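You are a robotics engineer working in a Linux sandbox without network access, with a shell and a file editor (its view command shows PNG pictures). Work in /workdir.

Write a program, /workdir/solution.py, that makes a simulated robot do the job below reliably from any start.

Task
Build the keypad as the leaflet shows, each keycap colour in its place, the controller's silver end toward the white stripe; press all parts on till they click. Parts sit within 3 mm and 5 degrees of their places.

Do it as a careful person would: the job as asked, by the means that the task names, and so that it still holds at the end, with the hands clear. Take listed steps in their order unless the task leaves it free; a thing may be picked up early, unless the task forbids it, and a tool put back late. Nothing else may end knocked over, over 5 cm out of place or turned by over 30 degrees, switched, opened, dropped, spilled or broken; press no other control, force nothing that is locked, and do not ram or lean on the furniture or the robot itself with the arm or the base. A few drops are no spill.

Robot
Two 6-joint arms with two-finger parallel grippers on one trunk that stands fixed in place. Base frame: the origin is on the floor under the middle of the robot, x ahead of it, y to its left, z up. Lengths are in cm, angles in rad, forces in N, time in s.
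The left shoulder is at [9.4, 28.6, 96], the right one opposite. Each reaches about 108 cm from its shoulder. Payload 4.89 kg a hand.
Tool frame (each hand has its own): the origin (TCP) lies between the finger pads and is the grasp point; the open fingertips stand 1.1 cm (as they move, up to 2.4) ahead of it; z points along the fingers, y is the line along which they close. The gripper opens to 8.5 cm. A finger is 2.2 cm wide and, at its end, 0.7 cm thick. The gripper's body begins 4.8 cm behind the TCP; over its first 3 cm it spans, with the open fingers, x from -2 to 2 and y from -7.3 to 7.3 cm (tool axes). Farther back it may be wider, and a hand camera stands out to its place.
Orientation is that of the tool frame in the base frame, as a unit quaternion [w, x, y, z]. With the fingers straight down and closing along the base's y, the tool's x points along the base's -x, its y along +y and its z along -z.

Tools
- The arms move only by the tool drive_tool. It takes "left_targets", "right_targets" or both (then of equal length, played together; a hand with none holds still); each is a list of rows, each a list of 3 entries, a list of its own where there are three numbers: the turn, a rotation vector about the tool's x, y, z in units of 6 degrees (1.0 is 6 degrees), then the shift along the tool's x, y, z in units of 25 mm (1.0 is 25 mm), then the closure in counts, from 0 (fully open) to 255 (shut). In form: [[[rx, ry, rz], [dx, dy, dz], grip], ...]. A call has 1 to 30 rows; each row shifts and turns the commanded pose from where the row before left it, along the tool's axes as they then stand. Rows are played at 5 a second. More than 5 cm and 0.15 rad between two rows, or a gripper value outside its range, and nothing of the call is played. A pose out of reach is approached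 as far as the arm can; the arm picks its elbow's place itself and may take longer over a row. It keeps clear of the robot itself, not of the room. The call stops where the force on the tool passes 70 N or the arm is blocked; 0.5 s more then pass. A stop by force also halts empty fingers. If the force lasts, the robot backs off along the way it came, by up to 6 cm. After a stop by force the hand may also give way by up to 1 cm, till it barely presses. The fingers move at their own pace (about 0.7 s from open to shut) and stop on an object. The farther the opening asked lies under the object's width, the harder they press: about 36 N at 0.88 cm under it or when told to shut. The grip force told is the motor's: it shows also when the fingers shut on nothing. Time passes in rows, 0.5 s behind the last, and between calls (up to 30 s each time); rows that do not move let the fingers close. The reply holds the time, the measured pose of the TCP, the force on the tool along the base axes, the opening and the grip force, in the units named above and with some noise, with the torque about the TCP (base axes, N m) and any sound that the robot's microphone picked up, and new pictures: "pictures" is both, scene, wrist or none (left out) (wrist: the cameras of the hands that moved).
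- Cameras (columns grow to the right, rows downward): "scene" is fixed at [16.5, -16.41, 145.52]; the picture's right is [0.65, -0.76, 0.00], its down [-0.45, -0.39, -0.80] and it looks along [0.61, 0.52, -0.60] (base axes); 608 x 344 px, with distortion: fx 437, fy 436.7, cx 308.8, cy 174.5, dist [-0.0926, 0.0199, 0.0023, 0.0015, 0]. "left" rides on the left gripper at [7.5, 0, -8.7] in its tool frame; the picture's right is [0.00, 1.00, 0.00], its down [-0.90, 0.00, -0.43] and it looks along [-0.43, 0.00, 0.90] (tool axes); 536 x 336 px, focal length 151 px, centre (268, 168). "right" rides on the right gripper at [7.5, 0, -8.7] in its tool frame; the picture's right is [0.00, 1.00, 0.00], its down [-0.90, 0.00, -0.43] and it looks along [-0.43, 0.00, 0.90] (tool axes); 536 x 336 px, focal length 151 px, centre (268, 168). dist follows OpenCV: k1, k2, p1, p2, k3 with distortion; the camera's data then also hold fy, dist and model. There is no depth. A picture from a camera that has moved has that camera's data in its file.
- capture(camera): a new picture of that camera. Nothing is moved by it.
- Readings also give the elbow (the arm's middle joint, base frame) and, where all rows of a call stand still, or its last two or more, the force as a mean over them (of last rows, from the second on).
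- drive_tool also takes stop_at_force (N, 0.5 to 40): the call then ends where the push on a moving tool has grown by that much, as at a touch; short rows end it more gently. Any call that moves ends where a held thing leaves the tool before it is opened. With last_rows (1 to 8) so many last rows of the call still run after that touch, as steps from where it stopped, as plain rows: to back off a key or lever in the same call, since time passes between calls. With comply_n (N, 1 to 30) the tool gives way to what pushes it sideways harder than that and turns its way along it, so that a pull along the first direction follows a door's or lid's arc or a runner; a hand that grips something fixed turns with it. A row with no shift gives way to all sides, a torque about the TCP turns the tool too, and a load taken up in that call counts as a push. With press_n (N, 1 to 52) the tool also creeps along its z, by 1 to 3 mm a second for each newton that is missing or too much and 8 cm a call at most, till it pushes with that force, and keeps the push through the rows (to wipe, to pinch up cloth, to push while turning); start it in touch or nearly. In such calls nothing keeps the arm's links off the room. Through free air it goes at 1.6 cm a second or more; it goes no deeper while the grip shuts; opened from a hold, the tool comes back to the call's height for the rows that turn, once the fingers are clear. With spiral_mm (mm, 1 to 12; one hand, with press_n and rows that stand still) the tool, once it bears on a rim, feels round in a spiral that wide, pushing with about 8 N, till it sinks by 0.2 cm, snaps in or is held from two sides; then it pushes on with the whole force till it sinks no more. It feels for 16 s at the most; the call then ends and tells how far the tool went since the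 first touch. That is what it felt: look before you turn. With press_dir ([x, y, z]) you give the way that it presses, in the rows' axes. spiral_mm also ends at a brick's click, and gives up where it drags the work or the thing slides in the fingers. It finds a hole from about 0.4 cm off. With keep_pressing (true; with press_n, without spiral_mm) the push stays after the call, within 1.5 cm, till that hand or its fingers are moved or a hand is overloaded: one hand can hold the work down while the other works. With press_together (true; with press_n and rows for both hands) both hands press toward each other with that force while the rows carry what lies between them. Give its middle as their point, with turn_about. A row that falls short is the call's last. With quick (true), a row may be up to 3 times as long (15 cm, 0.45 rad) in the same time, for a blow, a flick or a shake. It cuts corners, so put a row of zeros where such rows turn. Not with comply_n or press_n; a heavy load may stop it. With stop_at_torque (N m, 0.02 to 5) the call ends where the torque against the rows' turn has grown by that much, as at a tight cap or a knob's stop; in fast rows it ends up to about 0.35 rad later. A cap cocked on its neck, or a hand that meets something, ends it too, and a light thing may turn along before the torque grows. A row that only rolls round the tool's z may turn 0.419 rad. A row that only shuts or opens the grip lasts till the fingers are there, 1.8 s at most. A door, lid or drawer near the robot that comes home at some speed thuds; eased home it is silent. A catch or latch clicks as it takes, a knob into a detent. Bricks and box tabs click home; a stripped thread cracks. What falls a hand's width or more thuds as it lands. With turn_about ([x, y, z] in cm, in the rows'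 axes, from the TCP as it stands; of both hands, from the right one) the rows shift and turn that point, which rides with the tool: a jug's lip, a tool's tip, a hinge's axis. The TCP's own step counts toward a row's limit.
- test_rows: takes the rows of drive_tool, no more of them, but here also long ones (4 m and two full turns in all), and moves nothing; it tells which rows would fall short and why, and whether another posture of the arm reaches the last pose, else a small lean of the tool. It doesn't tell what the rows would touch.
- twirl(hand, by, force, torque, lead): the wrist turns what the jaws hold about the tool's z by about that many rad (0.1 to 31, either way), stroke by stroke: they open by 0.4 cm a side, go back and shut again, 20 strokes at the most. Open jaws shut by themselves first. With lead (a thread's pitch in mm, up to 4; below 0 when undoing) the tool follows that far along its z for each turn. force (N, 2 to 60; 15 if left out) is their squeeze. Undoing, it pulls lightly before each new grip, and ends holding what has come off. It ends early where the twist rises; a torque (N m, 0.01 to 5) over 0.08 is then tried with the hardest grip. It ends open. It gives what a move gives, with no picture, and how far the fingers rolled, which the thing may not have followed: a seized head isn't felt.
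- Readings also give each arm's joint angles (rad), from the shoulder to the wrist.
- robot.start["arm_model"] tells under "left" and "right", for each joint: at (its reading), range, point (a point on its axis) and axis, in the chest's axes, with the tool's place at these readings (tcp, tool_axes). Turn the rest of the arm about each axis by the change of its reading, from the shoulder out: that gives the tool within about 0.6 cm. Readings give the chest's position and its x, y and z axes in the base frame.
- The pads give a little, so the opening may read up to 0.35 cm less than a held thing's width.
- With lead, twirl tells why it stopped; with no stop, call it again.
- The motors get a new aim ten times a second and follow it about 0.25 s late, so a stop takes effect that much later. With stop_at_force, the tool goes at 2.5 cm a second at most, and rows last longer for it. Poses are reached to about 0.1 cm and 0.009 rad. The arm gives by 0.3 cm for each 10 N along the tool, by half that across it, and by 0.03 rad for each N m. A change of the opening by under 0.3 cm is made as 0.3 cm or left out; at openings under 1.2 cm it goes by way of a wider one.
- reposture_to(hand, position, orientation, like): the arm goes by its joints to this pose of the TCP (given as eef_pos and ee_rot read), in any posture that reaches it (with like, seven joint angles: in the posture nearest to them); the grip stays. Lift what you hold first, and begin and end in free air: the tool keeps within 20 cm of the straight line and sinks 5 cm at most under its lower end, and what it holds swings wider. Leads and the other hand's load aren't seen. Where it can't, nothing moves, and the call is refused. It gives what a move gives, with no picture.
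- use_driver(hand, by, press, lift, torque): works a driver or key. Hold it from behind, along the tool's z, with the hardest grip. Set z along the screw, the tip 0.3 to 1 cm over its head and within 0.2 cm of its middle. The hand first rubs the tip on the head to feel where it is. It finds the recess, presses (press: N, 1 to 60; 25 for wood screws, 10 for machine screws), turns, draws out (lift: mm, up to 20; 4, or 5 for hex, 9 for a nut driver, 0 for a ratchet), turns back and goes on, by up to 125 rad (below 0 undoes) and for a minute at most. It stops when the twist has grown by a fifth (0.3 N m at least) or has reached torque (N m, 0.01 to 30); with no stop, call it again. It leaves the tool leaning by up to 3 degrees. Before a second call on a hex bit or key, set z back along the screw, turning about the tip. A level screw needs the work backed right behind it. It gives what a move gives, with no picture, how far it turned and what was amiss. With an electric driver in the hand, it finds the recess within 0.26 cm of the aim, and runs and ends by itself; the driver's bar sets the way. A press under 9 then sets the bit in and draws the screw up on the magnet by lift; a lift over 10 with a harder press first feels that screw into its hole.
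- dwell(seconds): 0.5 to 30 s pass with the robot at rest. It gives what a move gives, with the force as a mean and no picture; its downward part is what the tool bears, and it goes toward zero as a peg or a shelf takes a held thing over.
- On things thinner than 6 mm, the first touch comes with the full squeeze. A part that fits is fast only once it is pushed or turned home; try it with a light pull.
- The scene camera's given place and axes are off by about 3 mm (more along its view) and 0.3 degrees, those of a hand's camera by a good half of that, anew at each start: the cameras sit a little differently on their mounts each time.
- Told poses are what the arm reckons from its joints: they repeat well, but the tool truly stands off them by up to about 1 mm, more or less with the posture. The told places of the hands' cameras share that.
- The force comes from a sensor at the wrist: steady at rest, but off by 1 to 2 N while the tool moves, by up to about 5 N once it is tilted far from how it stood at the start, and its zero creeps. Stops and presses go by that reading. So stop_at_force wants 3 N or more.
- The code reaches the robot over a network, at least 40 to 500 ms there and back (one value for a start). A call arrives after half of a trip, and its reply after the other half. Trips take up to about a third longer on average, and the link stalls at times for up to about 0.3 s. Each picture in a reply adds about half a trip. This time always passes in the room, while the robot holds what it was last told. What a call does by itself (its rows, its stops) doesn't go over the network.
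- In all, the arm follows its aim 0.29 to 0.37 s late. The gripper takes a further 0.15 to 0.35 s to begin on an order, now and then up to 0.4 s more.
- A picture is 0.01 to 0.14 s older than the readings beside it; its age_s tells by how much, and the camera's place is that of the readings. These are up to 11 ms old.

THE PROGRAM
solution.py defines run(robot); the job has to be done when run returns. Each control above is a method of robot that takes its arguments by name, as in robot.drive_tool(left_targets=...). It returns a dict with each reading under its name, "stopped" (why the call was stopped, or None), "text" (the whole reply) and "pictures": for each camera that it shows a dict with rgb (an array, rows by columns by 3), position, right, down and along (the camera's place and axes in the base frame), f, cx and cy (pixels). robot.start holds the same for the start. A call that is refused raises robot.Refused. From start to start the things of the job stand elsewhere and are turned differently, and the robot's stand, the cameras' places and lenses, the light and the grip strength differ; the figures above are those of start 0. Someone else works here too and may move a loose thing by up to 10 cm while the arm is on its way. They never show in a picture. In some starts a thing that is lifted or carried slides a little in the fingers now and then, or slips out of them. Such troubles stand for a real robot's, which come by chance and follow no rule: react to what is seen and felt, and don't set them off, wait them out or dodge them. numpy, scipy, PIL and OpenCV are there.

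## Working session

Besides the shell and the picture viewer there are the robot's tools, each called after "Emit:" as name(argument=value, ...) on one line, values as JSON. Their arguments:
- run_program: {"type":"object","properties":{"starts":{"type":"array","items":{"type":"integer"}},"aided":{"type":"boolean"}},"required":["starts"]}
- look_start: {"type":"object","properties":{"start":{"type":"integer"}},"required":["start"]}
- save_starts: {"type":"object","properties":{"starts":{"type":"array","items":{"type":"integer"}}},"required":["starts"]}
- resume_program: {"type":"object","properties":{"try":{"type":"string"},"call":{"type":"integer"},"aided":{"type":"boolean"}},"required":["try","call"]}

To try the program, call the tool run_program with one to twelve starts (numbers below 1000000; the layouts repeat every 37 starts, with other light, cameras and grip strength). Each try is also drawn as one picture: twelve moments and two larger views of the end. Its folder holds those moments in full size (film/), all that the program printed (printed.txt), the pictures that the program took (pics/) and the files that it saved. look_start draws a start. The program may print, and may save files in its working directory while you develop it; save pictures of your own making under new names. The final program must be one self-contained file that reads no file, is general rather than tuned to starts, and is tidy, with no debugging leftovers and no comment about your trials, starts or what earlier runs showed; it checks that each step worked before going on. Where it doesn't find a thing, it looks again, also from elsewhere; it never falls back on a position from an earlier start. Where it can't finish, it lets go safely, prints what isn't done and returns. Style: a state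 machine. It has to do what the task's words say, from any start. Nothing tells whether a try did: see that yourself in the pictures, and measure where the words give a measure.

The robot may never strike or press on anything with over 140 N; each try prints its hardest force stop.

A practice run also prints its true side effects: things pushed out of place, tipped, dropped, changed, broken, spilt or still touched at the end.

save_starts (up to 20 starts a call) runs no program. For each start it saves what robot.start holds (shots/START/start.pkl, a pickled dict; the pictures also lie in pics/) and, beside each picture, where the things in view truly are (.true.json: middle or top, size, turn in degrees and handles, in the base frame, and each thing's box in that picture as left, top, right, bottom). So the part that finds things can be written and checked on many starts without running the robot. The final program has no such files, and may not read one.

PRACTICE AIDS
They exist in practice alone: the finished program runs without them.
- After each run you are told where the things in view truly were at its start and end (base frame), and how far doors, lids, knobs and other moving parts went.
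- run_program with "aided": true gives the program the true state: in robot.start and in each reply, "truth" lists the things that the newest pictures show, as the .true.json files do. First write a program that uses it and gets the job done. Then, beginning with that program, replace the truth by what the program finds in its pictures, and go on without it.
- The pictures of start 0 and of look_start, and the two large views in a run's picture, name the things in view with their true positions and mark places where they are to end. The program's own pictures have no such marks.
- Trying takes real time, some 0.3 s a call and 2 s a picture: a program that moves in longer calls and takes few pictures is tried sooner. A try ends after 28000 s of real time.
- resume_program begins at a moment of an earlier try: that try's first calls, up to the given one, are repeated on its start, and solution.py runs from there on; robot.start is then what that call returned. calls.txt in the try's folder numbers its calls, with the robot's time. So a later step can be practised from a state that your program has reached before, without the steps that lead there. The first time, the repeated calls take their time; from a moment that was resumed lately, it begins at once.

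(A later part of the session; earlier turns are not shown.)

```bash
cd /workdir && cat src/e_parts.py src/e_spots.py src/f_arm.py
```

```text
# ---------------------------------------------------------- finding the parts

BLUR = 1.35
COLOUR_NOISE = 5.0
LEAST_SHARE = 0.45


def coverage(polygons, pixels):
    """How much of each pixel each polygon covers. The polygons are convex, with an even number of corners."""
    edges = np.roll(polygons, -1, axis=1) - polygons
    inward = edges[..., ::-1] * np.float32((1, -1)) / (BLUR * np.linalg.norm(edges, axis=2, keepdims=True) + 1e-9)
    inside = np.tanh(inward @ pixels - (inward * polygons).sum(axis=2, keepdims=True))
    half = polygons.shape[1] // 2
    return np.maximum(inside[:, :half] + inside[:, half:], 0).prod(axis=1) / 2 ** half


def softened(misfit):
    """Shrinks large colour misfits, so that what the model doesn't hold has little say."""
    size = (misfit ** 2).sum(axis=1, keepdims=True) / 16 + 1e-9
    return misfit * np.sqrt(np.log1p(size) / size)


class Patch:
    """The pixels round a spot, as their departure from the ground there.

    Shade on the ground counts little, and other plain things that reach into the patch are left out.
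    """

    def __init__(self, view, spot, radius, hidden):
        self.view = view
        centre = view.project(spot)
        reach = np.linalg.norm(view.project(spot + radius * np.eye(3)) - centre, axis=1).max() + 3
        rows, columns = np.indices(hidden.shape)
        distance = np.hypot(columns - centre[0], rows - centre[1])
        used = (distance < reach) & ~hidden
        rim = used & (distance > reach - 3)
        wood_share = (rim & view.wood).sum() / max(rim.sum(), 10)
        self.in_the_open, on_wood = wood_share > 0.85, wood_share > 0.3
        colours = view.rgb[rim & (view.wood if on_wood else view.dull)]
        ground = np.median(colours, axis=0) if len(colours) else np.float32(PAINT["case"])
        along = np.outer(ground, ground) / (ground @ ground + 1e-9)
        self.weights = (np.eye(3) - along) / COLOUR_NOISE + along / (COLOUR_NOISE + 0.15 * np.linalg.norm(ground))
        other = used & view.dull
        other[other] = np.linalg.norm((view.rgb[other] - ground) @ self.weights, axis=1) > 2.5
        _, labels, stats, _ = cv2.connectedComponentsWithStats((other & ~(view.wood & on_wood)).astype(np.uint8))
        foreign = (stats[:, cv2.CC_STAT_AREA] < 0.4 * reach ** 2) & (not on_wood)
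        foreign[labels[rim]], foreign[0] = True, False
        used &= ~grown(foreign[labels], 1)
        self.usable = used.sum() > 0.4 * reach ** 2
        self.pixels = np.float32([columns[used], rows[used]])
        self.ground = ground @ self.weights
        self.seen = (view.rgb[used] - ground) @ self.weights
        self.light = float(view.light[used].mean()) if self.usable else 1.0
        self.unexplained = float((softened(self.seen) ** 2).sum()) + 1e-9

    def draw(self, kind, pose):
        """Each visible face's share of each pixel, and the colour it should have."""
        eye = pose.inverse()(self.view.camera.p)
        free = np.ones(self.pixels.shape[1], np.float32)
        shares, colours = [], []
        for solid in (kind.solids[::-1] if eye[2] > kind.middle[2] else kind.solids):
            corners = pose(solid.corners)
            outline = self.view.project(corners).astype(np.float32)
            covered = 0.0
            for faces in solid.faces:
                normals = np.cross(corners[faces[:, 1]] - corners[faces[:, 0]], corners[faces[:, 2]] - corners[faces[:, 1]])
                normals /= np.linalg.norm(normals, axis=1, keepdims=True)
                visible = ((self.view.camera.p - corners[faces[:, 0]]) * normals).sum(axis=1) > 0
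                share = coverage(outline[faces[visible]], self.pixels)
                covered = covered + share.sum(axis=0)
                shares.append(share * free)
                steep = 1 - normals[visible, 2:]
                colours.append(self.light * solid.colour * (1 - 0.3 * steep) * (WOOD / WOOD[1]) ** (solid.gloss * steep))
            free = free * np.maximum(1 - covered, 0)
        return np.vstack(shares), np.vstack(colours)

    def in_sight(self, kind, pose):
        """The share of the part's outline that falls on pixels of the patch."""
        outline = cv2.convexHull(self.view.project(pose(kind.corners)).astype(np.float32))
        return float(self.draw(kind, pose)[0].sum() / cv2.contourArea(outline))

    def misfit(self, kind, pose):
        """What is left of the patch after taking away the part, with each face as bright as fits best."""
        shares, colours = self.draw(kind, pose)
        colours = colours @ self.weights
        left = self.seen + np.outer(shares.sum(axis=0), self.ground) - shares.T @ colours
        stiffness = np.diag(8 + 4 * shares.sum(axis=1))
        change = np.linalg.solve(shares @ shares.T * (colours @ colours.T) + stiffness, (shares @ left * colours).sum(axis=1))
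        return softened(left - shares.T @ (np.clip(change, -0.55, 0.6)[:, None] * colours)).ravel()


@dataclass
class Sighting:
    kind: Kind
    pose: Pose
    cost: float = np.inf
    share: float = 0.0               # how much of what was seen there it explains
    in_the_open: bool = True         # with nothing but bare wood round it
    raised: bool = False             # not lying flat on the bench

    @property
    def middle(self):
        return self.pose(self.kind.middle)

    @property
    def corners(self):
        return self.pose(self.kind.corners)

    @property
    def floor(self):
        return self.corners[:, 2].min()

    @property
    def tilt(self):
        return angle_between(self.pose.R[:, 2], Z)


def fit_part(patches, kind, pose, rounds, free=False):
    """Slides and turns the part till it explains the patches best; if free, it also lifts and tilts it."""
    ways = np.eye(6) if free else np.eye(6)[[0, 1, 5]]

    def moved(pose, step):
        shift, spin = np.split(step @ ways, 2)
        middle, spin = pose(kind.middle), turn(spin / kind.radius)
        return Pose(middle + spin @ (pose.p - middle) + shift, spin @ pose.R)

    def misfit(pose):
        return np.concatenate([patch.misfit(kind, pose) for patch in patches])

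    left = misfit(pose)
    for _ in range(rounds):
        slopes = np.array([misfit(moved(pose, nudge)) - left for nudge in 0.02 * np.eye(len(ways))]) / 0.02
        stiffness = slopes @ slopes.T
        step = -np.linalg.solve(stiffness + (0.01 * stiffness[0, 0] + 1) * np.eye(len(slopes)), slopes @ left)
        tries = [moved(pose, step * min(stretch, 0.5 / (np.abs(step).max() + 1e-9))) for stretch in (1, 2.5)]
        lefts = [misfit(tried) for tried in tries]
        best = int(np.argmin([each @ each for each in lefts]))
        if lefts[best] @ lefts[best] >= left @ left:
            break
        pose, left = tries[best], lefts[best]
        if np.abs(step).max() < 0.004:
            break
    cost = float(left @ left)
    share = 1 - cost / sum(patch.unexplained for patch in patches)
    share *= min(max(patch.in_sight(kind, pose) for patch in patches) / 0.55, 1.0)
    return Sighting(kind, pose, cost, share, patches[0].in_the_open)


def guesses(kind, spot, floor, rests):
    """Poses to start a fit from: each of these ways to lie, turned in steps."""
    for rest in rests:
        period = kind.period if abs(rest[2, 2]) > 0.99 else 4 * QUARTER
        for yaw in np.arange(0, max(period, 0.1), np.pi / 5):
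            yield Sighting(kind, kind.resting(spot[0], spot[1], floor, turn(yaw * Z) @ rest))


def best_fit(patches, fits, free):
    for keep, rounds, used in ((None, 1, patches[:1]), (8, 2, patches), (3, 8, patches)):
        fits = sorted((fit_part(used, fit.kind, fit.pose, rounds, free and len(used) > 1) for fit in fits[:keep]),
                      key=lambda fit: fit.cost)
    return fits[0]


def identify(patches, spot, floor, kinds, enough=1.0, free=False):
    """The kind of part, and its pose, that explain the patches best.

    An upright part that explains more than the share `enough` ends the search.
    """
    upright = best_fit(patches, [fit for kind in kinds for fit in guesses(kind, spot, floor, kind.rests[:1])], free)
    if upright.share > enough:
        return upright
    lying = best_fit(patches, [fit for kind in kinds for fit in guesses(kind, spot, floor, kind.rests[1:])], free)
    return lying if 1.15 * lying.cost < upright.cost else upright


class TopView:
    """A view laid flat on a level plane, as far as it isn't seen too slantwise."""
    SCALE = 6                        # cells in a cm

    def __init__(self, view, z):
        self.view, self.z = view, z
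        reach = 1.45 * (view.camera.p[2] - z)
        xs, ys = (np.arange(middle - reach, middle + reach, 1 / self.SCALE) for middle in view.camera.p[:2])
        self.grid = np.stack([*np.meshgrid(xs, ys), np.full((len(ys), len(xs)), z)], axis=-1)
        self.seen = self.of(~view.own_hand) & (np.linalg.norm(self.grid[..., :2] - view.camera.p[:2], axis=2) < reach)
        self.wood, self.colours = self.of(view.wood), view.sample(view.rgb, self.grid)

    def of(self, mask):
        return self.view.shows(mask, self.grid)

    def blobs(self, mask, least_area):
        count, labels, stats, _ = cv2.connectedComponentsWithStats(mask.astype(np.uint8))
        return [labels == i for i in range(1, count) if stats[i, cv2.CC_STAT_AREA] > least_area * self.SCALE ** 2]

    def extent(self, blob):
        middle = self.grid[blob].mean(axis=0)
        return middle, float(np.linalg.norm(self.grid[blob] - middle, axis=1).max())

    def halves(self, blob):
        """The blob cut in two across its length."""
        offsets = self.grid - self.extent(blob)[0]
        beyond = offsets @ np.linalg.svd(offsets[blob], full_matrices=False)[2][0] > 0
        return blob & beyond, blob & ~beyond

    def printed_sheets(self):
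        """The view's pixels that show a leaflet. A pale part that touches one is cut off along its edge."""
        view, sheets = self.view, []
        pale = self.of(view.coloured_like(PAINT["white"], 0.12) & (view.rgb[..., 1] > 95) & ~view.own_hand)
        for blob in self.blobs(without_slivers(pale, 1), 45):
            sheet, (rows, columns) = hull_of(blob), np.indices(blob.shape)
            outline = cv2.findContours(blob.astype(np.uint8), cv2.RETR_EXTERNAL, cv2.CHAIN_APPROX_SIMPLE)[0][0]
            corners = cv2.approxPolyDP(outline, 2.0, True)[:, 0]
            for (x, y), (dx, dy) in zip(corners, np.roll(corners, -1, axis=0) - corners):
                length = np.hypot(dx, dy)
                beyond = sheet & ((rows - y) * dx - (columns - x) * dy > 2 * length)
                if length > 6 * self.SCALE and (beyond & self.wood).sum() > 0.4 * beyond.sum():
                    sheet &= ~beyond
            sheets.append(self.grid[sheet])
        return view.covered_by(sheets, margin=2)

    def small_things(self, known, whole):
        """Masks of what could be loose parts, or only of those seen whole. The known pixels are left out."""
        mask = self.of(~self.view.dull)
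        for area, most in ((~self.wood, 45), (self.wood, 6)):
            for island in self.blobs(without_slivers(area, 1), 0.6):
                if island.sum() < most * self.SCALE ** 2:
                    mask |= island
        bench = grown(hull_of(without_slivers(self.wood, 3)), 9)
        card = grown(without_slivers(self.of(self.view.card), 2), 2)
        mask &= self.seen & bench & ~card & ~self.of(known)
        rim = grown(~(self.seen & bench), 1) & whole
        return [blob for blob in self.blobs(without_slivers(shrunk(grown(mask, 1), 1), 1), 0.6) if not (blob & rim).any()]


def likely_kinds(colours, radius):
    """The kinds that a blob with these pixels and this radius could be."""
    def distance(paint):
        return np.quantile(np.linalg.norm(chroma(colours) - chroma(np.array(PAINT[paint])), axis=1), 0.15)

    distances = {kind: min(map(distance, kind.paints)) for kind in KINDS if kind.radius < 2 * radius + 0.2}
    return [kind for kind, each in distances.items() if each < max(min(distances.values()) + 0.2, 0.4)]


class Search:
    """Looks for loose parts in one view."""

    def __init__(self, view, keypad):
        self.view, self.keypad, self.bench_z = view, keypad, keypad.pose.p[2]
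        self.top = TopView(view, self.bench_z + 0.8)
        self.known = view.own_hand | keypad.own_pixels(view) | self.top.printed_sheets()

    def floors(self, pixel):
        """How high over the bench something that is seen at this pixel could lie."""
        def under(floor, margin):
            return self.keypad.heights(self.view.on_plane(pixel, self.bench_z + floor + 0.8), margin)

        return [floor for floor, possible in ((0.0, under(0.0, -0.3) == 0), (CASE_TOP, under(CASE_TOP, 0.0) > 0),
                                              (3.5, under(3.5, 0.3) > 2.9)) if possible]

    def hidden_by(self, parts):
        return self.known | self.view.covered_by([part.corners for part in parts], margin=1)

    def fits(self, blob, hidden, enough):
        """The part that explains the blob best, for each height at which it could lie."""
        view, (middle, radius) = self.view, self.top.extent(blob)
        kinds = likely_kinds(self.top.colours[blob], radius)
        patch, pixel = Patch(view, middle, max(radius, 1.4), hidden), view.project(middle)
        return [replace(identify([patch], view.on_plane(pixel, self.bench_z + floor + 0.8), self.bench_z + floor, kinds, enough),
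                        raised=floor > 0) for floor in self.floors(pixel) if kinds and patch.usable and radius < 5.5]

    def parts_in(self, blob, enough):
        """The parts that make up a blob: mostly one, but they may touch."""
        top, parts = self.top, []
        while blob is not None and len(parts) < 3:
            hidden = self.hidden_by(parts)
            fits = self.fits(blob, hidden, enough)
            if all(fit.share < 0.6 for fit in fits) and 1.6 < top.extent(blob)[1] < 5.5:
                for half, other in permutations(top.halves(blob)):
                    fits += [replace(fit, share=fit.share - 0.15)
                             for fit in self.fits(half, hidden | self.view.covered_by([top.grid[other]]), enough)]
            if all(fit.share < LEAST_SHARE for fit in fits):
                break
            parts.append(max(fits, key=lambda fit: fit.share))
            rest = without_slivers(blob & ~top.of(self.view.covered_by([parts[-1].corners], margin=2)), 2)
            blob = max(top.blobs(rest, 0.8), key=np.sum, default=None)
        return [replace(part, in_the_open=part.in_the_open and len(parts) == 1) for part in parts]

    def parts(self, near=None, enough=0.65):
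        """The loose parts that the view shows, or only those near a place."""
        blobs = self.top.small_things(self.known, whole=near is None)
        if near is not None:
            near = self.view.on_plane(self.view.project(near), self.top.z)
            blobs = [blob for blob in blobs if np.linalg.norm(self.top.grid[blob] - near, axis=1).min() < 1.5]
        return [part for blob in blobs for part in self.parts_in(blob, enough)]

    def confirms(self, kind, pose):
        """Whether the view shows an upright part of this kind at this pose."""
        hidden = self.known & ~self.view.covered_by([pose(kind.corners)]) | self.view.own_hand
        patch = Patch(self.view, pose(kind.middle), kind.radius + 0.3, hidden)
        fit = patch.usable and fit_part([patch], kind, pose, 5)
        return bool(fit) and fit.share > LEAST_SHARE and np.linalg.norm(fit.pose.p - pose.p) < 0.35


def study(first, second, part, neighbours):
    """Works out from the searches of two views how a part that the first one showed lies, and how high."""
    kind, bench_z = part.kind, first.bench_z
    ray = part.middle - first.view.camera.p
    hidden = [search.hidden_by(neighbours) for search in (first, second)]
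    spots = []
    for floor in bench_z + np.arange(0.0, 4.0, 0.5):
        pose = part.pose.shifted(ray * (floor - part.floor) / ray[2])
        patch = Patch(second.view, pose(kind.middle), kind.radius + 0.6, hidden[1])
        if patch.usable:
            fit = fit_part([patch], kind, pose, 1)
            spots.append((patch.unexplained - fit.cost, pose(kind.middle)))
    spot = max(spots, key=lambda each: each[0])[1] if spots else part.middle
    patches = [Patch(search.view, spot, kind.radius + 0.3, mask) for search, mask in zip((first, second), hidden)]
    if not all(patch.usable for patch in patches):
        return part
    on_bench = identify(patches, spot, bench_z, [kind])
    if part.in_the_open and on_bench.share > 0.7:
        return on_bench
    raised = replace(identify(patches, spot, spot[2] - kind.middle[2], [kind], free=True), raised=True)
    return raised if (1.1 if raised.floor > bench_z + 0.3 else 1.5) * raised.cost < on_bench.cost else on_bench


# -------------------------------------------------------------------- the arm

ROW_TURN, ROW_SHIFT = np.radians(6), 2.5
SHOULDER = np.array([6.0, 42.0, 96.0])


def counts(opening):
    return int(np.clip(round((8.52 - opening) / 0.0333), 0, 255))


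def reachable(tool):
    """Whether the left arm can take this pose, and keeps off the bench, the wall and the leaflets in it."""
    wrist = tool.p - 24.2 * tool.R[:, 2]
    distance, bearing = np.hypot(*(wrist - SHOULDER)[:2]), heading(wrist - SHOULDER)
    offset = np.arcsin(13.4 / distance)
    outward = turn((bearing + offset) * Z)[:, 0]
    lean = np.arctan2(tool.R[:, 2] @ outward, -tool.R[2, 2])
    forearm_end = (distance * np.cos(offset) - 10 * np.cos(lean)) * outward + (wrist[2] - SHOULDER[2] - 10 * np.sin(lean)) * Z
    clear = SHOULDER[2] + forearm_end[2] > USUAL_BENCH_Z + 11
    clear &= all(y + radius < WALL_Y and x + radius < LEAFLET_X + LEAFLET_SLANT * (z - USUAL_BENCH_Z)
                 for (x, y, z), radius in ((tool(CAMERA_MOUNT.p), 3.5), (wrist, 6.5), (SHOULDER + forearm_end, 7.5)))
    yaw = hand_yaw(tool.R)
    return clear and np.linalg.norm(forearm_end) < 80.7 and max(abs(yaw), abs(yaw - bearing - offset)) < np.radians(150)


class Arm:
    """Moves one hand through poses given in the base frame."""

    def __init__(self, robot, side):
        self.robot, self.side = robot, side
        self.reading = robot.start
        self.aim = self.pose
        self.grip = counts(self.opening)
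        self.clicked = False

    @property
    def pose(self):
        w, *xyz = self.reading[f"{self.side}_ee_rot"]
        return Pose(np.array(self.reading[f"{self.side}_eef_pos"], float), Rotation.from_quat([*xyz, w]).as_matrix())

    @property
    def opening(self):
        return self.reading[f"{self.side}_width"]

    def rows_to(self, start, end, step):
        spin = Rotation.from_matrix(start.R.T @ end.R).as_rotvec()
        count = int(np.ceil(max(np.linalg.norm(end.p - start.p) / step, np.linalg.norm(spin) / 0.14, 1)))
        return [[(spin / count / ROW_TURN).tolist(),
                 ((end.p - start.p) @ start.R @ turn(spin * i / count) / count / ROW_SHIFT).tolist(), self.grip]
                for i in range(count)]

    def rest(self, count):
        return [[[0, 0, 0], [0, 0, 0], self.grip]] * count

    def play(self, rows, **options):
        for i in range(0, len(rows), 30):
            self.reading = self.robot.drive_tool(**{f"{self.side}_targets": rows[i:i + 30]}, **options)
            self.clicked |= "snap" in str(self.reading.get("heard"))
            if self.reading["stopped"]:
                break
        return self.reading["stopped"]

    def move(self, *poses, step=4.0, **options):
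        """Goes through the poses on straight lines. Gives why it stopped short, if it did."""
        rows = [row for a, b in zip((self.aim, *poses), poses) for row in self.rows_to(a, b, step) + self.rest(1)]
        stopped = self.play(rows, **options)
        goal, now = poses[-1], self.pose
        lag = Rotation.from_matrix(goal.R.T @ now.R).as_rotvec()
        share = 1.0 if stopped or np.linalg.norm(now.p - goal.p) > 0.4 else 0.3
        self.aim = Pose(goal.p + share * (now.p - goal.p), goal.R @ turn(share * lag))
        return stopped

    def feel(self, goal, step=0.5):
        """Goes toward the goal till the hand touches something. Gives how far it stayed short."""
        stopped = self.move(goal, step=step, stop_at_force=4)
        return float(np.linalg.norm(self.pose.p - goal.p)) if stopped else 0.0

    def settle(self, goal):
        """Takes out what the hand stands off sideways from the goal. It sinks a little, so that no joint sticks."""
        for _ in range(3):
            stopped = self.move(self.aim.shifted((goal.p - self.pose.p) * (1, 1, 0) - 0.1 * Z))
            if stopped or np.linalg.norm((goal.p - self.pose.p)[:2]) < 0.05:
                break
        return stopped

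    def rise(self, by):
        return self.move(self.aim.shifted(by * Z), step=3.0)

    def set_opening(self, opening):
        self.grip = counts(opening)
        self.play(self.rest(1))

    def press(self, force, rows, **options):
        self.play(self.rest(rows), press_n=force, **options)
        self.aim = self.pose
```

```bash
cd /workdir && cat src/g_plan.py
```

```text
# ------------------------------------------------------------ planning grasps

LEAST_LEAN, MOST_LEAN = np.radians(-34), np.radians(56)
FINGER_HALF = 1.1
FINGER_PLAY = 1.2                    # how much wider than the part the fingers open, where there is room
FLOOR_GAP = 0.17                     # the least that a fingertip keeps off the floor
LEAST_BITE = 0.45                    # how far at least the fingertips reach down a part


def hand_points(width, opening):
    """Points on the fingertips' way to a part this wide, and on the fingers, knuckles and camera, in the tool's frame."""
    gap, across = opening / 2, np.linspace(-FINGER_HALF, FINGER_HALF, 5)
    shells = ((across, np.linspace(width / 2 + 0.1, gap + 0.75, 4), TIP), (across, (gap + 1.1,), 1.4), (across, (gap + 1.5,), 0.4),
              ((-1.9, 1.9), (gap, gap + 1.4), -1.4), ((-1.3, 1.3), (gap + 2.9,), -1.8), ((-2.4, 10.0), (0.0, 3.0), -6.0))
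    return np.vstack([box_corners(xs, side * np.array(ys), (z,)) for xs, ys, z in shells for side in (-1, 1)])


@dataclass
class Grasp:
    part: Sighting
    tool: Pose
    cost: float
    direct: bool = False             # whether the part can be pressed on as it is held
    release_lean: float = 0.0        # the hand's lean for putting the part down
    spare: float = 0.0               # how much higher the hand may stay and still get the part
    play: float = FINGER_PLAY

    @property
    def hold(self):
        """The part's pose in the tool's frame."""
        return self.tool.inverse() @ self.part.pose

    @property
    def width(self):
        return float(np.ptp(self.hold(self.part.kind.corners)[:, 1]))

    @property
    def opening(self):
        return self.width + self.play


class Surroundings:
    """How high things stand round the hand, from the keypad's shape and from what the views show."""
    STEP, REACH = 0.2, 20.0

    def __init__(self, views, keypad, ignored=()):
        self.bench_z = keypad.pose.p[2]
        steps = np.arange(-self.REACH, self.REACH, self.STEP)
        self.grid = np.stack([*np.meshgrid(steps, steps, indexing="ij"), np.zeros((len(steps),) * 2)], axis=-1)
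        self.grid += (*views[0].tool.p[:2], self.bench_z)
        seen, bare, flat, dull = evidence = np.zeros((4, len(steps), len(steps)), bool)
        for view in views:
            known = ~keypad.hides(view, extra=[keypad.pose(CASE_BODY), *ignored])
            for height in (0.1, 1.1):
                evidence |= [view.shows(mask & known, self.grid + height * Z)
                             for mask in (known, view.wood, view.wood | view.card, view.dull)]
        taken = without_slivers(seen & ~flat & hull_of(bare), 1)
        heights = np.maximum(taken * np.where(dull, TRAY_TOP, CASE_TOP), keypad.heights(self.grid))
        self.heights, self.heights_near = (cv2.dilate(heights, disc(radius)) for radius in (1, 3))
        self.room = cv2.distanceTransform((bare & (heights == 0)).astype(np.uint8), cv2.DIST_L2, 5) * self.STEP

    def overlaps(self, tool, width, opening):
        """How far the hand would have to rise to be clear of what is under it, and of what is near that."""
        points = tool(hand_points(width, opening))
        i, j = np.clip(np.round((points - self.grid[0, 0])[:, :2] / self.STEP).astype(int), 0, len(self.grid) - 1).T
        return [max(float((self.bench_z + heights[i, j] - points[:, 2]).max()) + 0.1, 0.0)
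                for heights in (self.heights, self.heights_near)]

    def fitted(self, grasp):
        """The grasp, opened less or held higher if things are in its way, with the cost of that."""
        options = []
        for play in (FINGER_PLAY, 0.6):
            overlap, near = self.overlaps(grasp.tool, grasp.width, grasp.width + play)
            rise = min(overlap, grasp.spare)
            cost = 2 * rise + 12 * min((overlap - rise) / 0.3, 1) + 1.5 * min(near - rise, 1) + 2 * (FINGER_PLAY - play)
            options.append(replace(grasp, tool=grasp.tool.shifted(rise * Z), cost=grasp.cost + cost,
                                   spare=grasp.spare - rise, play=play))
        return min(options, key=lambda option: option.cost)

    def free_spots(self, room):
        """Places on bare wood with at least this much room round them, the handiest first."""
        fit = self.room >= room
        spots = self.grid[fit]
        merit = (np.minimum(self.room[fit], room + 2) - 0.08 * np.linalg.norm(spots - self.grid.mean(axis=(0, 1)), axis=1)
                 - 0.5 * np.maximum(np.linalg.norm((spots - SHOULDER)[:, :2], axis=1) - 80, 0))
        return spots[np.argsort(-merit)]


def mounting_poses(hold, kind, seat):
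    """The tool's poses within reach that put a part so held on this seat, the least turned first."""
    tools = [seat @ likeness @ hold.inverse() for likeness in kind.likenesses]
    tools = [tool for tool in tools if abs(tool.R[:, 1] @ (seat @ kind.mounting_hand).R[:, 1]) > 0.99]
    return sorted((tool for tool in tools if reachable(tool.shifted(4 * Z))), key=lambda tool: abs(hand_yaw(tool.R)))


def direct_grasps(part, seat):
    kind, half_turn = part.kind, Pose(np.zeros(3), turn(np.pi * Z))
    for likeness in kind.likenesses if kind.period < 6 else (*kind.likenesses, half_turn):
        tool = part.pose @ likeness @ kind.mounting_hand
        lowest = tool(box_corners((-FINGER_HALF, FINGER_HALF), (0,), (TIP,)))[:, 2].min()
        if abs(tool.R[2, 1]) < 0.05 and LEAST_LEAN < hand_lean(tool.R) < MOST_LEAN and lowest > part.floor + FLOOR_GAP:
            for mounting in mounting_poses(tool.inverse() @ part.pose, kind, seat)[:1]:
                yield Grasp(part, tool, 0.3 * abs(hand_yaw(tool.R)) + 0.2 * abs(hand_yaw(mounting.R)), direct=True)


def level_axes(part):
    """The level directions along which the fingers can close on the part."""
    kind = part.kind
    axes = [sign * axis for axis in np.eye(3) for sign in (1, -1)]
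    if not kind.period and abs(part.pose.R[2, 2]) > 0.9:
        axes = [likeness.R[:, 0] for likeness in kind.likenesses]
    return [part.pose.R @ axis for axis in axes if abs(part.pose.R[2] @ axis) < 0.1]


def deepest_hold(part, yaw, lean, release_lean):
    """The tool's pose that takes in most of the part, with the fingers off the floor at both leans."""
    R = hand_axes(yaw, lean)
    corners = (part.corners - part.middle) @ R
    sideways = np.linspace(-0.6, 0.6, 13)
    depth = np.full(len(sideways), 0.5)
    for down in (np.array([-np.sin(each), 0, np.cos(each)]) for each in (lean, release_lean)):
        spare = (corners @ down).max() - FLOOR_GAP - FINGER_HALF * abs(down[0]) - sideways * down[0]
        depth = np.minimum(depth, spare / down[2])
    best = np.argmax(depth - 0.2 * np.abs(sideways))
    return Pose(part.middle + R @ (sideways[best], 0, depth[best] - TIP), R), depth[best]


def regrasps(part):
    """Grasps after which the part is put down again, nearer or more upright than it was."""
    rests = np.abs(np.radians((0, *part.kind.tilts)))
    for axis in level_axes(part):
        yaw, up = wrap(heading(axis) - QUARTER), part.pose.R[:, 2]
        tilt = np.arctan2(np.cross(Z, up) @ axis, up[2]) if abs(up @ axis) < 0.1 else None
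        for lean in np.linspace(LEAST_LEAN, MOST_LEAN, 11):
            turns = [0.0] if tilt is None else [np.sign(tilt) * rest - tilt for rest in rests]
            for release_lean in np.unique(np.clip(lean + np.array(turns), LEAST_LEAN, MOST_LEAN)):
                after = part.tilt if tilt is None else abs(wrap(tilt + release_lean - lean))
                rest = rests[np.argmin(np.abs(rests - after))]
                tool, depth = deepest_hold(part, yaw, lean, release_lean)
                height = ((part.middle - part.corners) @ turn((lean - release_lean) * axis)[:, 2]).max()
                cost = (2 + 2.5 * rest + 3 * abs(after - rest) + height - depth
                        + 0.3 * abs(yaw) + 0.5 * (lean ** 2 + release_lean ** 2))
                yield Grasp(part, tool, cost, release_lean=release_lean)


def plain_lifts(part):
    """Grasps from any side and as high as need be, that only get the part out of a tight spot."""
    normals = part.pose.R[:, np.abs(part.pose.R[2]) < 0.8].T
    for yaw in wrap(heading(min(normals, key=lambda normal: abs(normal[2]))) + np.arange(16) * np.pi / 8):
        askew = np.arccos(min(np.abs(normals @ hand_axes(yaw)[:, 1]).max(), 1.0))
        for lean in np.radians((0, -12, -24, 12)):
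            tool, _ = deepest_hold(part, yaw, lean, lean)
            spare = max(part.corners[:, 2].max() - LEAST_BITE - tool(TIP * Z)[2], 0.0)
            for sideways in (0.0, -0.6, 0.6):
                cost = 5 + 2.5 * part.tilt + 4 * askew + 4 * abs(lean) + 0.3 * abs(yaw) + abs(sideways)
                yield Grasp(part, tool @ Pose(sideways * X), cost, release_lean=lean, spare=spare)


def plan_grasp(part, seat, surroundings=None, failed=()):
    """The best way to take the part; None if it is out of reach. Tool poses that failed before are shunned."""
    grasps = [*plain_lifts(part), *(() if part.raised else (*direct_grasps(part, seat), *regrasps(part)))]
    best = None
    for grasp in sorted(grasps, key=lambda grasp: grasp.cost):
        if best and grasp.cost >= best.cost:
            break
        if reachable(grasp.tool) and reachable(grasp.tool.shifted(4 * Z)):
            grasp = surroundings.fitted(grasp) if surroundings else grasp
            grasp.cost += 2.5 * sum(np.linalg.norm(tool.p - grasp.tool.p) < 1.5 and np.trace(tool.R.T @ grasp.tool.R) > 2.7
                                    for tool in failed)
            best = grasp if best is None or grasp.cost < best.cost else best
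    return best


def release_poses(grasp, spot, seat):
    """The tool's poses that put the held part down on the spot; first those that suit the next grasp."""
    kind = grasp.part.kind

    def next_cost(tool):
        following = plan_grasp(Sighting(kind, tool @ grasp.hold), seat)
        return following.cost if following else np.inf

    tools = [kind.resting(*spot, hand_axes(yaw, grasp.release_lean) @ grasp.hold.R) @ grasp.hold.inverse()
             for yaw in (0.0, QUARTER, -QUARTER)]
    return sorted((tool for tool in tools if reachable(tool.shifted(4 * Z))), key=next_cost)


def looking_pose(spot, yaw):
    """A pose from which the camera sees the spot closely, just in front of the fingers."""
    for R in (hand_axes(yaw), *(hand_axes(heading(spot - SHOULDER), lean) for lean in np.radians((0, -8, -16, -23)))):
        tool = Pose(spot - 6.6 * R[:, 2], R)
        if reachable(tool):
            return tool
    return None


def survey_poses(bench_z, sweep):
    """Poses whose views together cover the bench. Each sweep looks from other places."""
    aside, yaw = ((0.0, 0.0), (9.0, 0.6), (-9.0, -0.6))[sweep]
    near = [Pose(np.array([77.0, y + aside, bench_z + 15]), hand_axes(yaw)) for y in (20, 43, 66)]
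    far = [Pose(np.array([91.0, y - aside, bench_z + 17]), hand_axes(0, -0.35)) for y in (20, 43, 66)]
    return [tool for tool in near + far if reachable(tool)]
```

```bash
cd /workdir && cat src/h_job.py
```

```text
# -------------------------------------------------------------------- the job

TRAVEL_HEIGHT = 8.3                  # of the TCP over the bench: a held part clears the finished keypad
TOUCH_FORCE, PRESS_FORCE, PUSH_FORCE = 7, 27, 36
TRIES_PER_PLACE = 14
MOST_SETBACKS = 80


class Setback(Exception):
    """A step didn't turn out as it should have."""


class State(Enum):
    MAKE_ROOM = auto()
    FIND_CASE = auto()
    FEEL_BENCH = auto()
    CALIBRATE = auto()
    CHOOSE = auto()
    SURVEY = auto()
    APPROACH = auto()
    GRIP = auto()
    SET_DOWN = auto()
    CARRY = auto()
    INSERT = auto()
    PUSH_HOME = auto()
    RECOVER = auto()
    FINISH = auto()
    DONE = auto()


class Job:
    """One method for each state: it does that step, checks it, and gives the next state."""

    def __init__(self, robot):
        self.robot = robot
        self.arm = Arm(robot, "left")
        self.bench_z = USUAL_BENCH_Z
        self.mount_error = np.zeros(6)
        self.calibrated = False
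        self.keypad = None
        self.to_do = list(LEAFLET)
        self.loose = []              # sightings of the parts that lie about
        self.viewpoints = []         # those of the present search that are still to come
        self.failed = []             # tool poses of grasps that came to nothing
        self.tries = Counter()
        self.part = None             # the one that is being fetched
        self.grasp = None
        self.gripped = 0.0           # the fingers' opening round the part that they hold; 0 if none

    def run(self):
        state = State.MAKE_ROOM
        while state is not State.DONE:
            try:
                state = getattr(self, state.name.lower())()
            except (Setback, self.robot.Refused):
                self.tries["setbacks"] += 1
                state = State.DONE if state is State.FINISH else State.RECOVER
        left_out = [str(place) for place in LEAFLET if not self.keypad or place not in self.keypad.mounted]
        print("Not mounted: " + "; ".join(left_out) if left_out else "The keypad is built.")

    # What the states share.

    @property
    def place(self):
        return self.to_do[0]

    @property
    def seat(self):
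        return self.keypad.pose @ self.place.pose

    @property
    def held_bodies(self):
        return [(self.arm.pose @ self.grasp.hold)(1.2 * self.grasp.part.kind.corners)] if self.gripped else []

    def over(self, point, height, R=hand_axes(0)):
        return Pose(np.array([point[0], point[1], self.bench_z + height]), R)

    def check(self, stopped=None):
        """Raises a setback if a move was cut short or the part no longer sits between the fingers as it did."""
        if stopped or self.gripped and self.arm.opening < self.gripped - 0.5:
            raise Setback

    def travel(self, goal):
        """Goes up, across and down to the goal, never turning the wrist the long way round."""
        start, low = self.arm.aim, self.bench_z + 6.4
        way = [self.over(pose.p, TRAVEL_HEIGHT, pose.R) if pose.p[2] < low else pose for pose in (start, goal)]
        yaws = [hand_yaw(pose.R) for pose in way]
        if abs(yaws[1] - yaws[0]) > 2.8:
            way.insert(1, Pose((way[0].p + way[1].p) / 2, hand_axes(np.mean(yaws))))
        if way[0] is start:
            del way[0]
        if way[-1] is not goal:
            way.append(goal)
        self.check(self.arm.move(*way, step=3.0 if self.gripped else 4.5))

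    def lift(self):
        """Goes straight up, till the hand and what it holds are clear of all that lies about."""
        tool = self.arm.aim
        ground = self.keypad.heights(tool.p, 2.0) if self.keypad else 0.0
        height = max(TRAVEL_HEIGHT, tool.p[2] - self.bench_z, ground + 4.5)
        return self.arm.move(self.over(tool.p, height, tool.R), step=2.0)

    def look(self, tool=None):
        if tool is not None:
            self.travel(tool)
        return View(self.robot.capture(camera="left")["pictures"]["left"], self.arm.opening, self.mount_error)

    def search(self, tool):
        view = self.look(tool)
        self.keypad.follow(view)
        return Search(view, self.keypad)

    def locate_keypad(self):
        """Looks for the keypad where it was last seen, then farther round."""
        for x, y, yaw in ((3, 0, 0), (3, 9, 0.7), (3, -9, -0.7), (12, 0, 0), (-7, 0, 0), (8, 16, 0), (8, -16, 0)):
            tool = self.over(self.keypad.pose.p + (x, y, 0), 15, hand_axes(yaw, -0.2))
            if reachable(tool) and self.keypad.follow(self.look(tool), self.held_bodies):
                return
        raise Setback

    def note(self, parts):
        for part in parts:
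            same = [old for old in self.loose if old.kind is part.kind and np.linalg.norm(old.middle - part.middle) < 1.8]
            self.loose = [old for old in self.loose if not any(old is each for each in same)] + [part]

    def let_go(self):
        self.gripped = 0.0
        self.arm.set_opening(self.arm.opening + 1.0)
        self.lift()

    def next_place(self, done):
        place = self.to_do.pop(0)
        if done:
            self.keypad.mounted.append(place)
        else:
            self.to_do = [other for other in self.to_do if not other.shares_spot_with(place)]
        self.failed, self.viewpoints = [], []
        return State.CHOOSE

    # Getting ready.

    def make_room(self):
        right = Arm(self.robot, "right")
        self.check(right.move(Pose(np.array([46.0, -32.0, right.pose.p[2]]), right.pose.R)))
        self.arm.grip = counts(0)
        return State.FIND_CASE

    def find_case(self):
        self.tries["case"] += 1
        for point in ((74, 40), (87, 40), (80, 22), (80, 58), (64, 40)) if self.tries["case"] <= 5 else ():
            view = self.look(self.over(point, 26, hand_axes(0.3 * (self.tries["case"] - 1) * (-1) ** self.tries["case"])))
            for z in self.bench_z + np.array((0, -3, 3)):
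                case = search_case(view, z, lambda pose: view.own_hand, free_height=True)
                if case is not None:
                    self.keypad, self.bench_z = Keypad(case), case.p[2]
                    return State.FEEL_BENCH
        return State.FIND_CASE if self.tries["case"] < 5 else State.FINISH

    def feel_bench(self):
        """Touches bare wood near the case: all heights are reckoned from it."""
        view = self.look(self.over((min(self.keypad.pose.p[0], 82), self.keypad.pose.p[1]), 15))
        for spot in Surroundings([view], self.keypad).free_spots(2.5)[:1]:
            self.travel(self.over(spot, TIP + 1.5))
            if self.arm.feel(self.over(spot, TIP - 1.5), step=0.12):
                self.bench_z = self.arm.pose.p[2] - TIP
                self.keypad.pose = flat_pose(*self.keypad.pose.p[:2], self.bench_z, self.keypad.pose.yaw)
                return State.CALIBRATE
        raise Setback

    def calibrate(self):
        """Learns how the camera sits on the hand, from three views of the case."""
        views = []
        for yaw in (-1.5, 0.0, 1.5):
            tools = [self.over(self.keypad.pose.p + out * turn(yaw * Z)[:, 0], 8, hand_axes(yaw)) for out in (3, 0, -3)]
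            views.append(self.look(next(filter(reachable, tools), tools[-1])))
        error, case, share = calibrate(views, self.keypad.pose)
        if share < 0.75:
            raise Setback
        self.mount_error, self.keypad.pose, self.calibrated = error, case, True
        for tool in sorted(survey_poses(self.bench_z, 0), key=lambda tool: heading(tool.p - (84, 50, 0))):
            self.note(self.search(tool).parts())
        return State.CHOOSE

    # Fetching a part.

    def choose(self):
        if not self.to_do:
            return State.FINISH
        parts = [part for part in self.loose if part.kind is self.place.kind]
        if not parts:
            return State.SURVEY
        self.tries[self.place] += 1
        if self.tries[self.place] > TRIES_PER_PLACE:
            return self.next_place(done=False)
        self.part = max(parts, key=lambda part: part.share + 0.3 * part.raised)
        self.loose = [part for part in self.loose if part is not self.part]
        return State.APPROACH

    def survey(self):
        """Looks from one more place for the part that is due."""
        if not self.viewpoints:
            self.tries[self.place, "searches"] += 1
            if self.tries[self.place, "searches"] > 4:
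                return self.next_place(done=False)
            self.arm.grip = counts(0)
            self.locate_keypad()
            self.viewpoints = [self.arm.aim]
            for sweep in range(3):
                self.viewpoints += sorted(survey_poses(self.bench_z, sweep),
                                          key=lambda tool: np.linalg.norm(tool.p - self.part.middle) if self.part else 0)
        self.note(self.search(self.viewpoints.pop(0)).parts())
        return State.CHOOSE

    def approach(self):
        """Looks at the part from close by, till it is seen where it was expected, and plans the grasp."""
        for _ in range(3):
            expected, rough = self.part, plan_grasp(self.part, self.seat, failed=self.failed)
            tool = rough and looking_pose(expected.middle, hand_yaw(rough.tool.R))
            if not tool:
                return State.CHOOSE
            self.arm.grip = counts(rough.opening)
            searches = [self.search(tool)]
            nearby = searches[0].parts(expected.middle, enough=1.0)
            parts = [part for part in nearby if part.kind is expected.kind]
            if not parts:
                self.note(searches[0].parts())
                return State.CHOOSE
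            self.part = min(parts, key=lambda part: np.linalg.norm(part.middle - expected.middle))
            if np.linalg.norm((self.part.middle - expected.middle)[:2]) < 1.0:
                break
        yaw = hand_yaw(tool.R)
        other = looking_pose(self.part.middle, yaw - np.copysign(QUARTER, yaw))
        plain = self.part.in_the_open and self.part.tilt < 0.1 and self.part.share > 0.65
        if other and (not plain or self.part.kind is KNOB or self.tries[self.place] > 1):
            searches.append(self.search(other))
            self.part = study(*searches, self.part, [part for part in nearby if part is not self.part])
        surroundings = Surroundings([search.view for search in searches], self.keypad, [self.part.corners])
        self.grasp = plan_grasp(self.part, self.seat, surroundings, self.failed)
        return State.GRIP if self.grasp else State.CHOOSE

    def grip(self):
        grasp, arm = self.grasp, self.arm
        self.failed.append(grasp.tool)
        self.loose.append(self.part)
        arm.grip = counts(grasp.opening)
        self.travel(grasp.tool.shifted(4 * Z))
        short = arm.feel(grasp.tool, step=0.5 if self.part.in_the_open else 0.25)
        self.check(short > max(grasp.spare + 0.2, 0.4))
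        if short:
            arm.rise(0.15)
        arm.set_opening(0)
        if not (grasp.width - 0.4 if grasp.direct else 0.4) < arm.opening < grasp.width + 0.3:
            self.let_go()
            raise Setback
        self.failed.pop()
        self.loose.pop()
        off, closing = arm.pose.p - grasp.tool.p, grasp.tool.R[:, 1]
        grasp.tool, self.gripped, self.viewpoints = grasp.tool.shifted(off - (off @ closing) * closing), arm.opening, []
        self.arm.clicked, self.tries["insertions"] = False, 0
        self.check(self.lift())
        return State.CARRY if grasp.direct else State.SET_DOWN

    def set_down(self):
        """Puts the held part on a free spot of the bench, the way that suits the next grasp."""
        grasp, here = self.grasp, self.arm.aim.p
        for point in ((min(here[0], 84), np.clip(here[1], 20, 66)), (78, 66), (78, 20), (86, 54), (76, 43)):
            surroundings = Surroundings([self.look(self.over(point, 10))], self.keypad, self.held_bodies)
            for spot in surroundings.free_spots(grasp.part.kind.radius + 1.8)[:600:30]:
                for tool in release_poses(grasp, spot, self.seat)[:1]:
                    if surroundings.overlaps(tool, grasp.width, grasp.opening)[1] > 0.3:
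                        continue
                    self.travel(self.over(tool.p, TRAVEL_HEIGHT, tool.R))
                    short = self.arm.feel(tool.shifted(0.6 * Z)) or self.arm.feel(tool.shifted(0.03 * Z), step=0.2)
                    self.check(short > 1.2)
                    self.let_go()
                    self.note([Sighting(grasp.part.kind, tool @ grasp.hold, share=1.0)])
                    return State.CHOOSE
        raise Setback

    # Mounting it.

    def hovering(self, height):
        """The tool's pose that holds the part so high over its seat; None if the arm can't take it."""
        tools = mounting_poses(self.grasp.hold, self.place.kind, self.seat)
        return min(tools, key=lambda tool: abs(hand_yaw(tool.R) - hand_yaw(self.arm.aim.R)) + abs(hand_yaw(tool.R))
                   ).shifted(height * Z) if tools else None

    def carry(self):
        """Brings the part over its seat and then just short of it, with a look at the keypad each time."""
        high, low = 4.9 - self.place.kind.seat, self.place.kind.lead + 0.4
        height, located = high, False
        for _ in range(7):
            tool = self.hovering(height)
            if tool is None:
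                return State.SET_DOWN
            if height == high:
                self.travel(tool)
            else:
                self.check(self.arm.move(tool, step=1.5))
            seen = self.keypad.follow(self.look(), self.held_bodies)
            goal = self.hovering(height)
            if goal is None or np.linalg.norm(goal.p - tool.p) > (1.0 if height == high else 0.3):
                self.check(self.lift())
                height = high
            elif height == low:
                self.check(self.arm.settle(goal))
                return State.INSERT
            elif seen or located:
                height = low
            else:
                self.locate_keypad()
                located = True
        raise Setback

    def insert(self):
        """Presses the part on till it clicks; where it doesn't go in at once, it feels round for its hole."""
        def gap():
            return (self.arm.pose @ self.grasp.hold).p[2] - self.seat.p[2]

        entered = 0.1 + self.place.kind.lead / 3
        self.tries["insertions"] += 1
        for force, rows, options in ((TOUCH_FORCE, 8, {}), (TOUCH_FORCE, 3, {"spiral_mm": 4}), (PRESS_FORCE, 3, {"spiral_mm": 5})):
            self.arm.press(force, rows, **options)
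            if gap() < entered and not self.arm.clicked:
                self.arm.press(PRESS_FORCE, 8)
            if self.arm.clicked:
                self.let_go()
                return self.next_place(done=True)
            self.check()
            if gap() < entered - 0.1:
                return State.PUSH_HOME
        self.check(self.lift())
        return State.CARRY if self.tries["insertions"] < 2 else State.SET_DOWN

    def push_home(self):
        """The part seems to be in but hasn't clicked: lets go, looks, and pushes it down with the fingertips."""
        kind, R = self.place.kind, self.arm.aim.R
        self.let_go()
        self.arm.set_opening(0)
        if not self.search(Pose(self.seat(kind.middle) + 6.8 * Z, R)).confirms(kind, self.seat):
            raise Setback
        home = Pose(self.seat.p + (kind.size[2] + TIP) * Z, R)
        self.check(self.arm.move(home.shifted((kind.lead + 0.5) * Z), step=1.5))
        self.arm.press(PUSH_FORCE, 18)
        seated = self.arm.clicked or abs(self.arm.pose.p[2] - home.p[2]) < 0.15
        self.lift()
        if not seated:
            raise Setback
        return self.next_place(done=True)

    # When something went wrong, and at the end.

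    def recover(self):
        self.lift()
        self.gripped = self.arm.opening if self.gripped and self.arm.opening > 0.3 else 0.0
        if self.tries["setbacks"] > MOST_SETBACKS:
            return State.FINISH
        if self.gripped:
            return State.SET_DOWN
        if not self.calibrated:
            return State.FIND_CASE
        self.arm.grip = counts(0)
        tools = [self.over(self.arm.aim.p + (out, 0, 0), 14, hand_axes(0, -0.2)) for out in (2, -3, -8)]
        self.note(self.search(next(filter(reachable, tools), tools[-1])).parts())
        return State.CHOOSE

    def finish(self):
        if self.gripped:
            self.arm.feel(self.over(self.arm.aim.p, TIP, self.arm.aim.R))
            self.let_go()
        self.arm.grip = counts(8.5)
        self.travel(self.over((62, 42), 26))
        return State.DONE


def run(robot):
    Job(robot).run()
```

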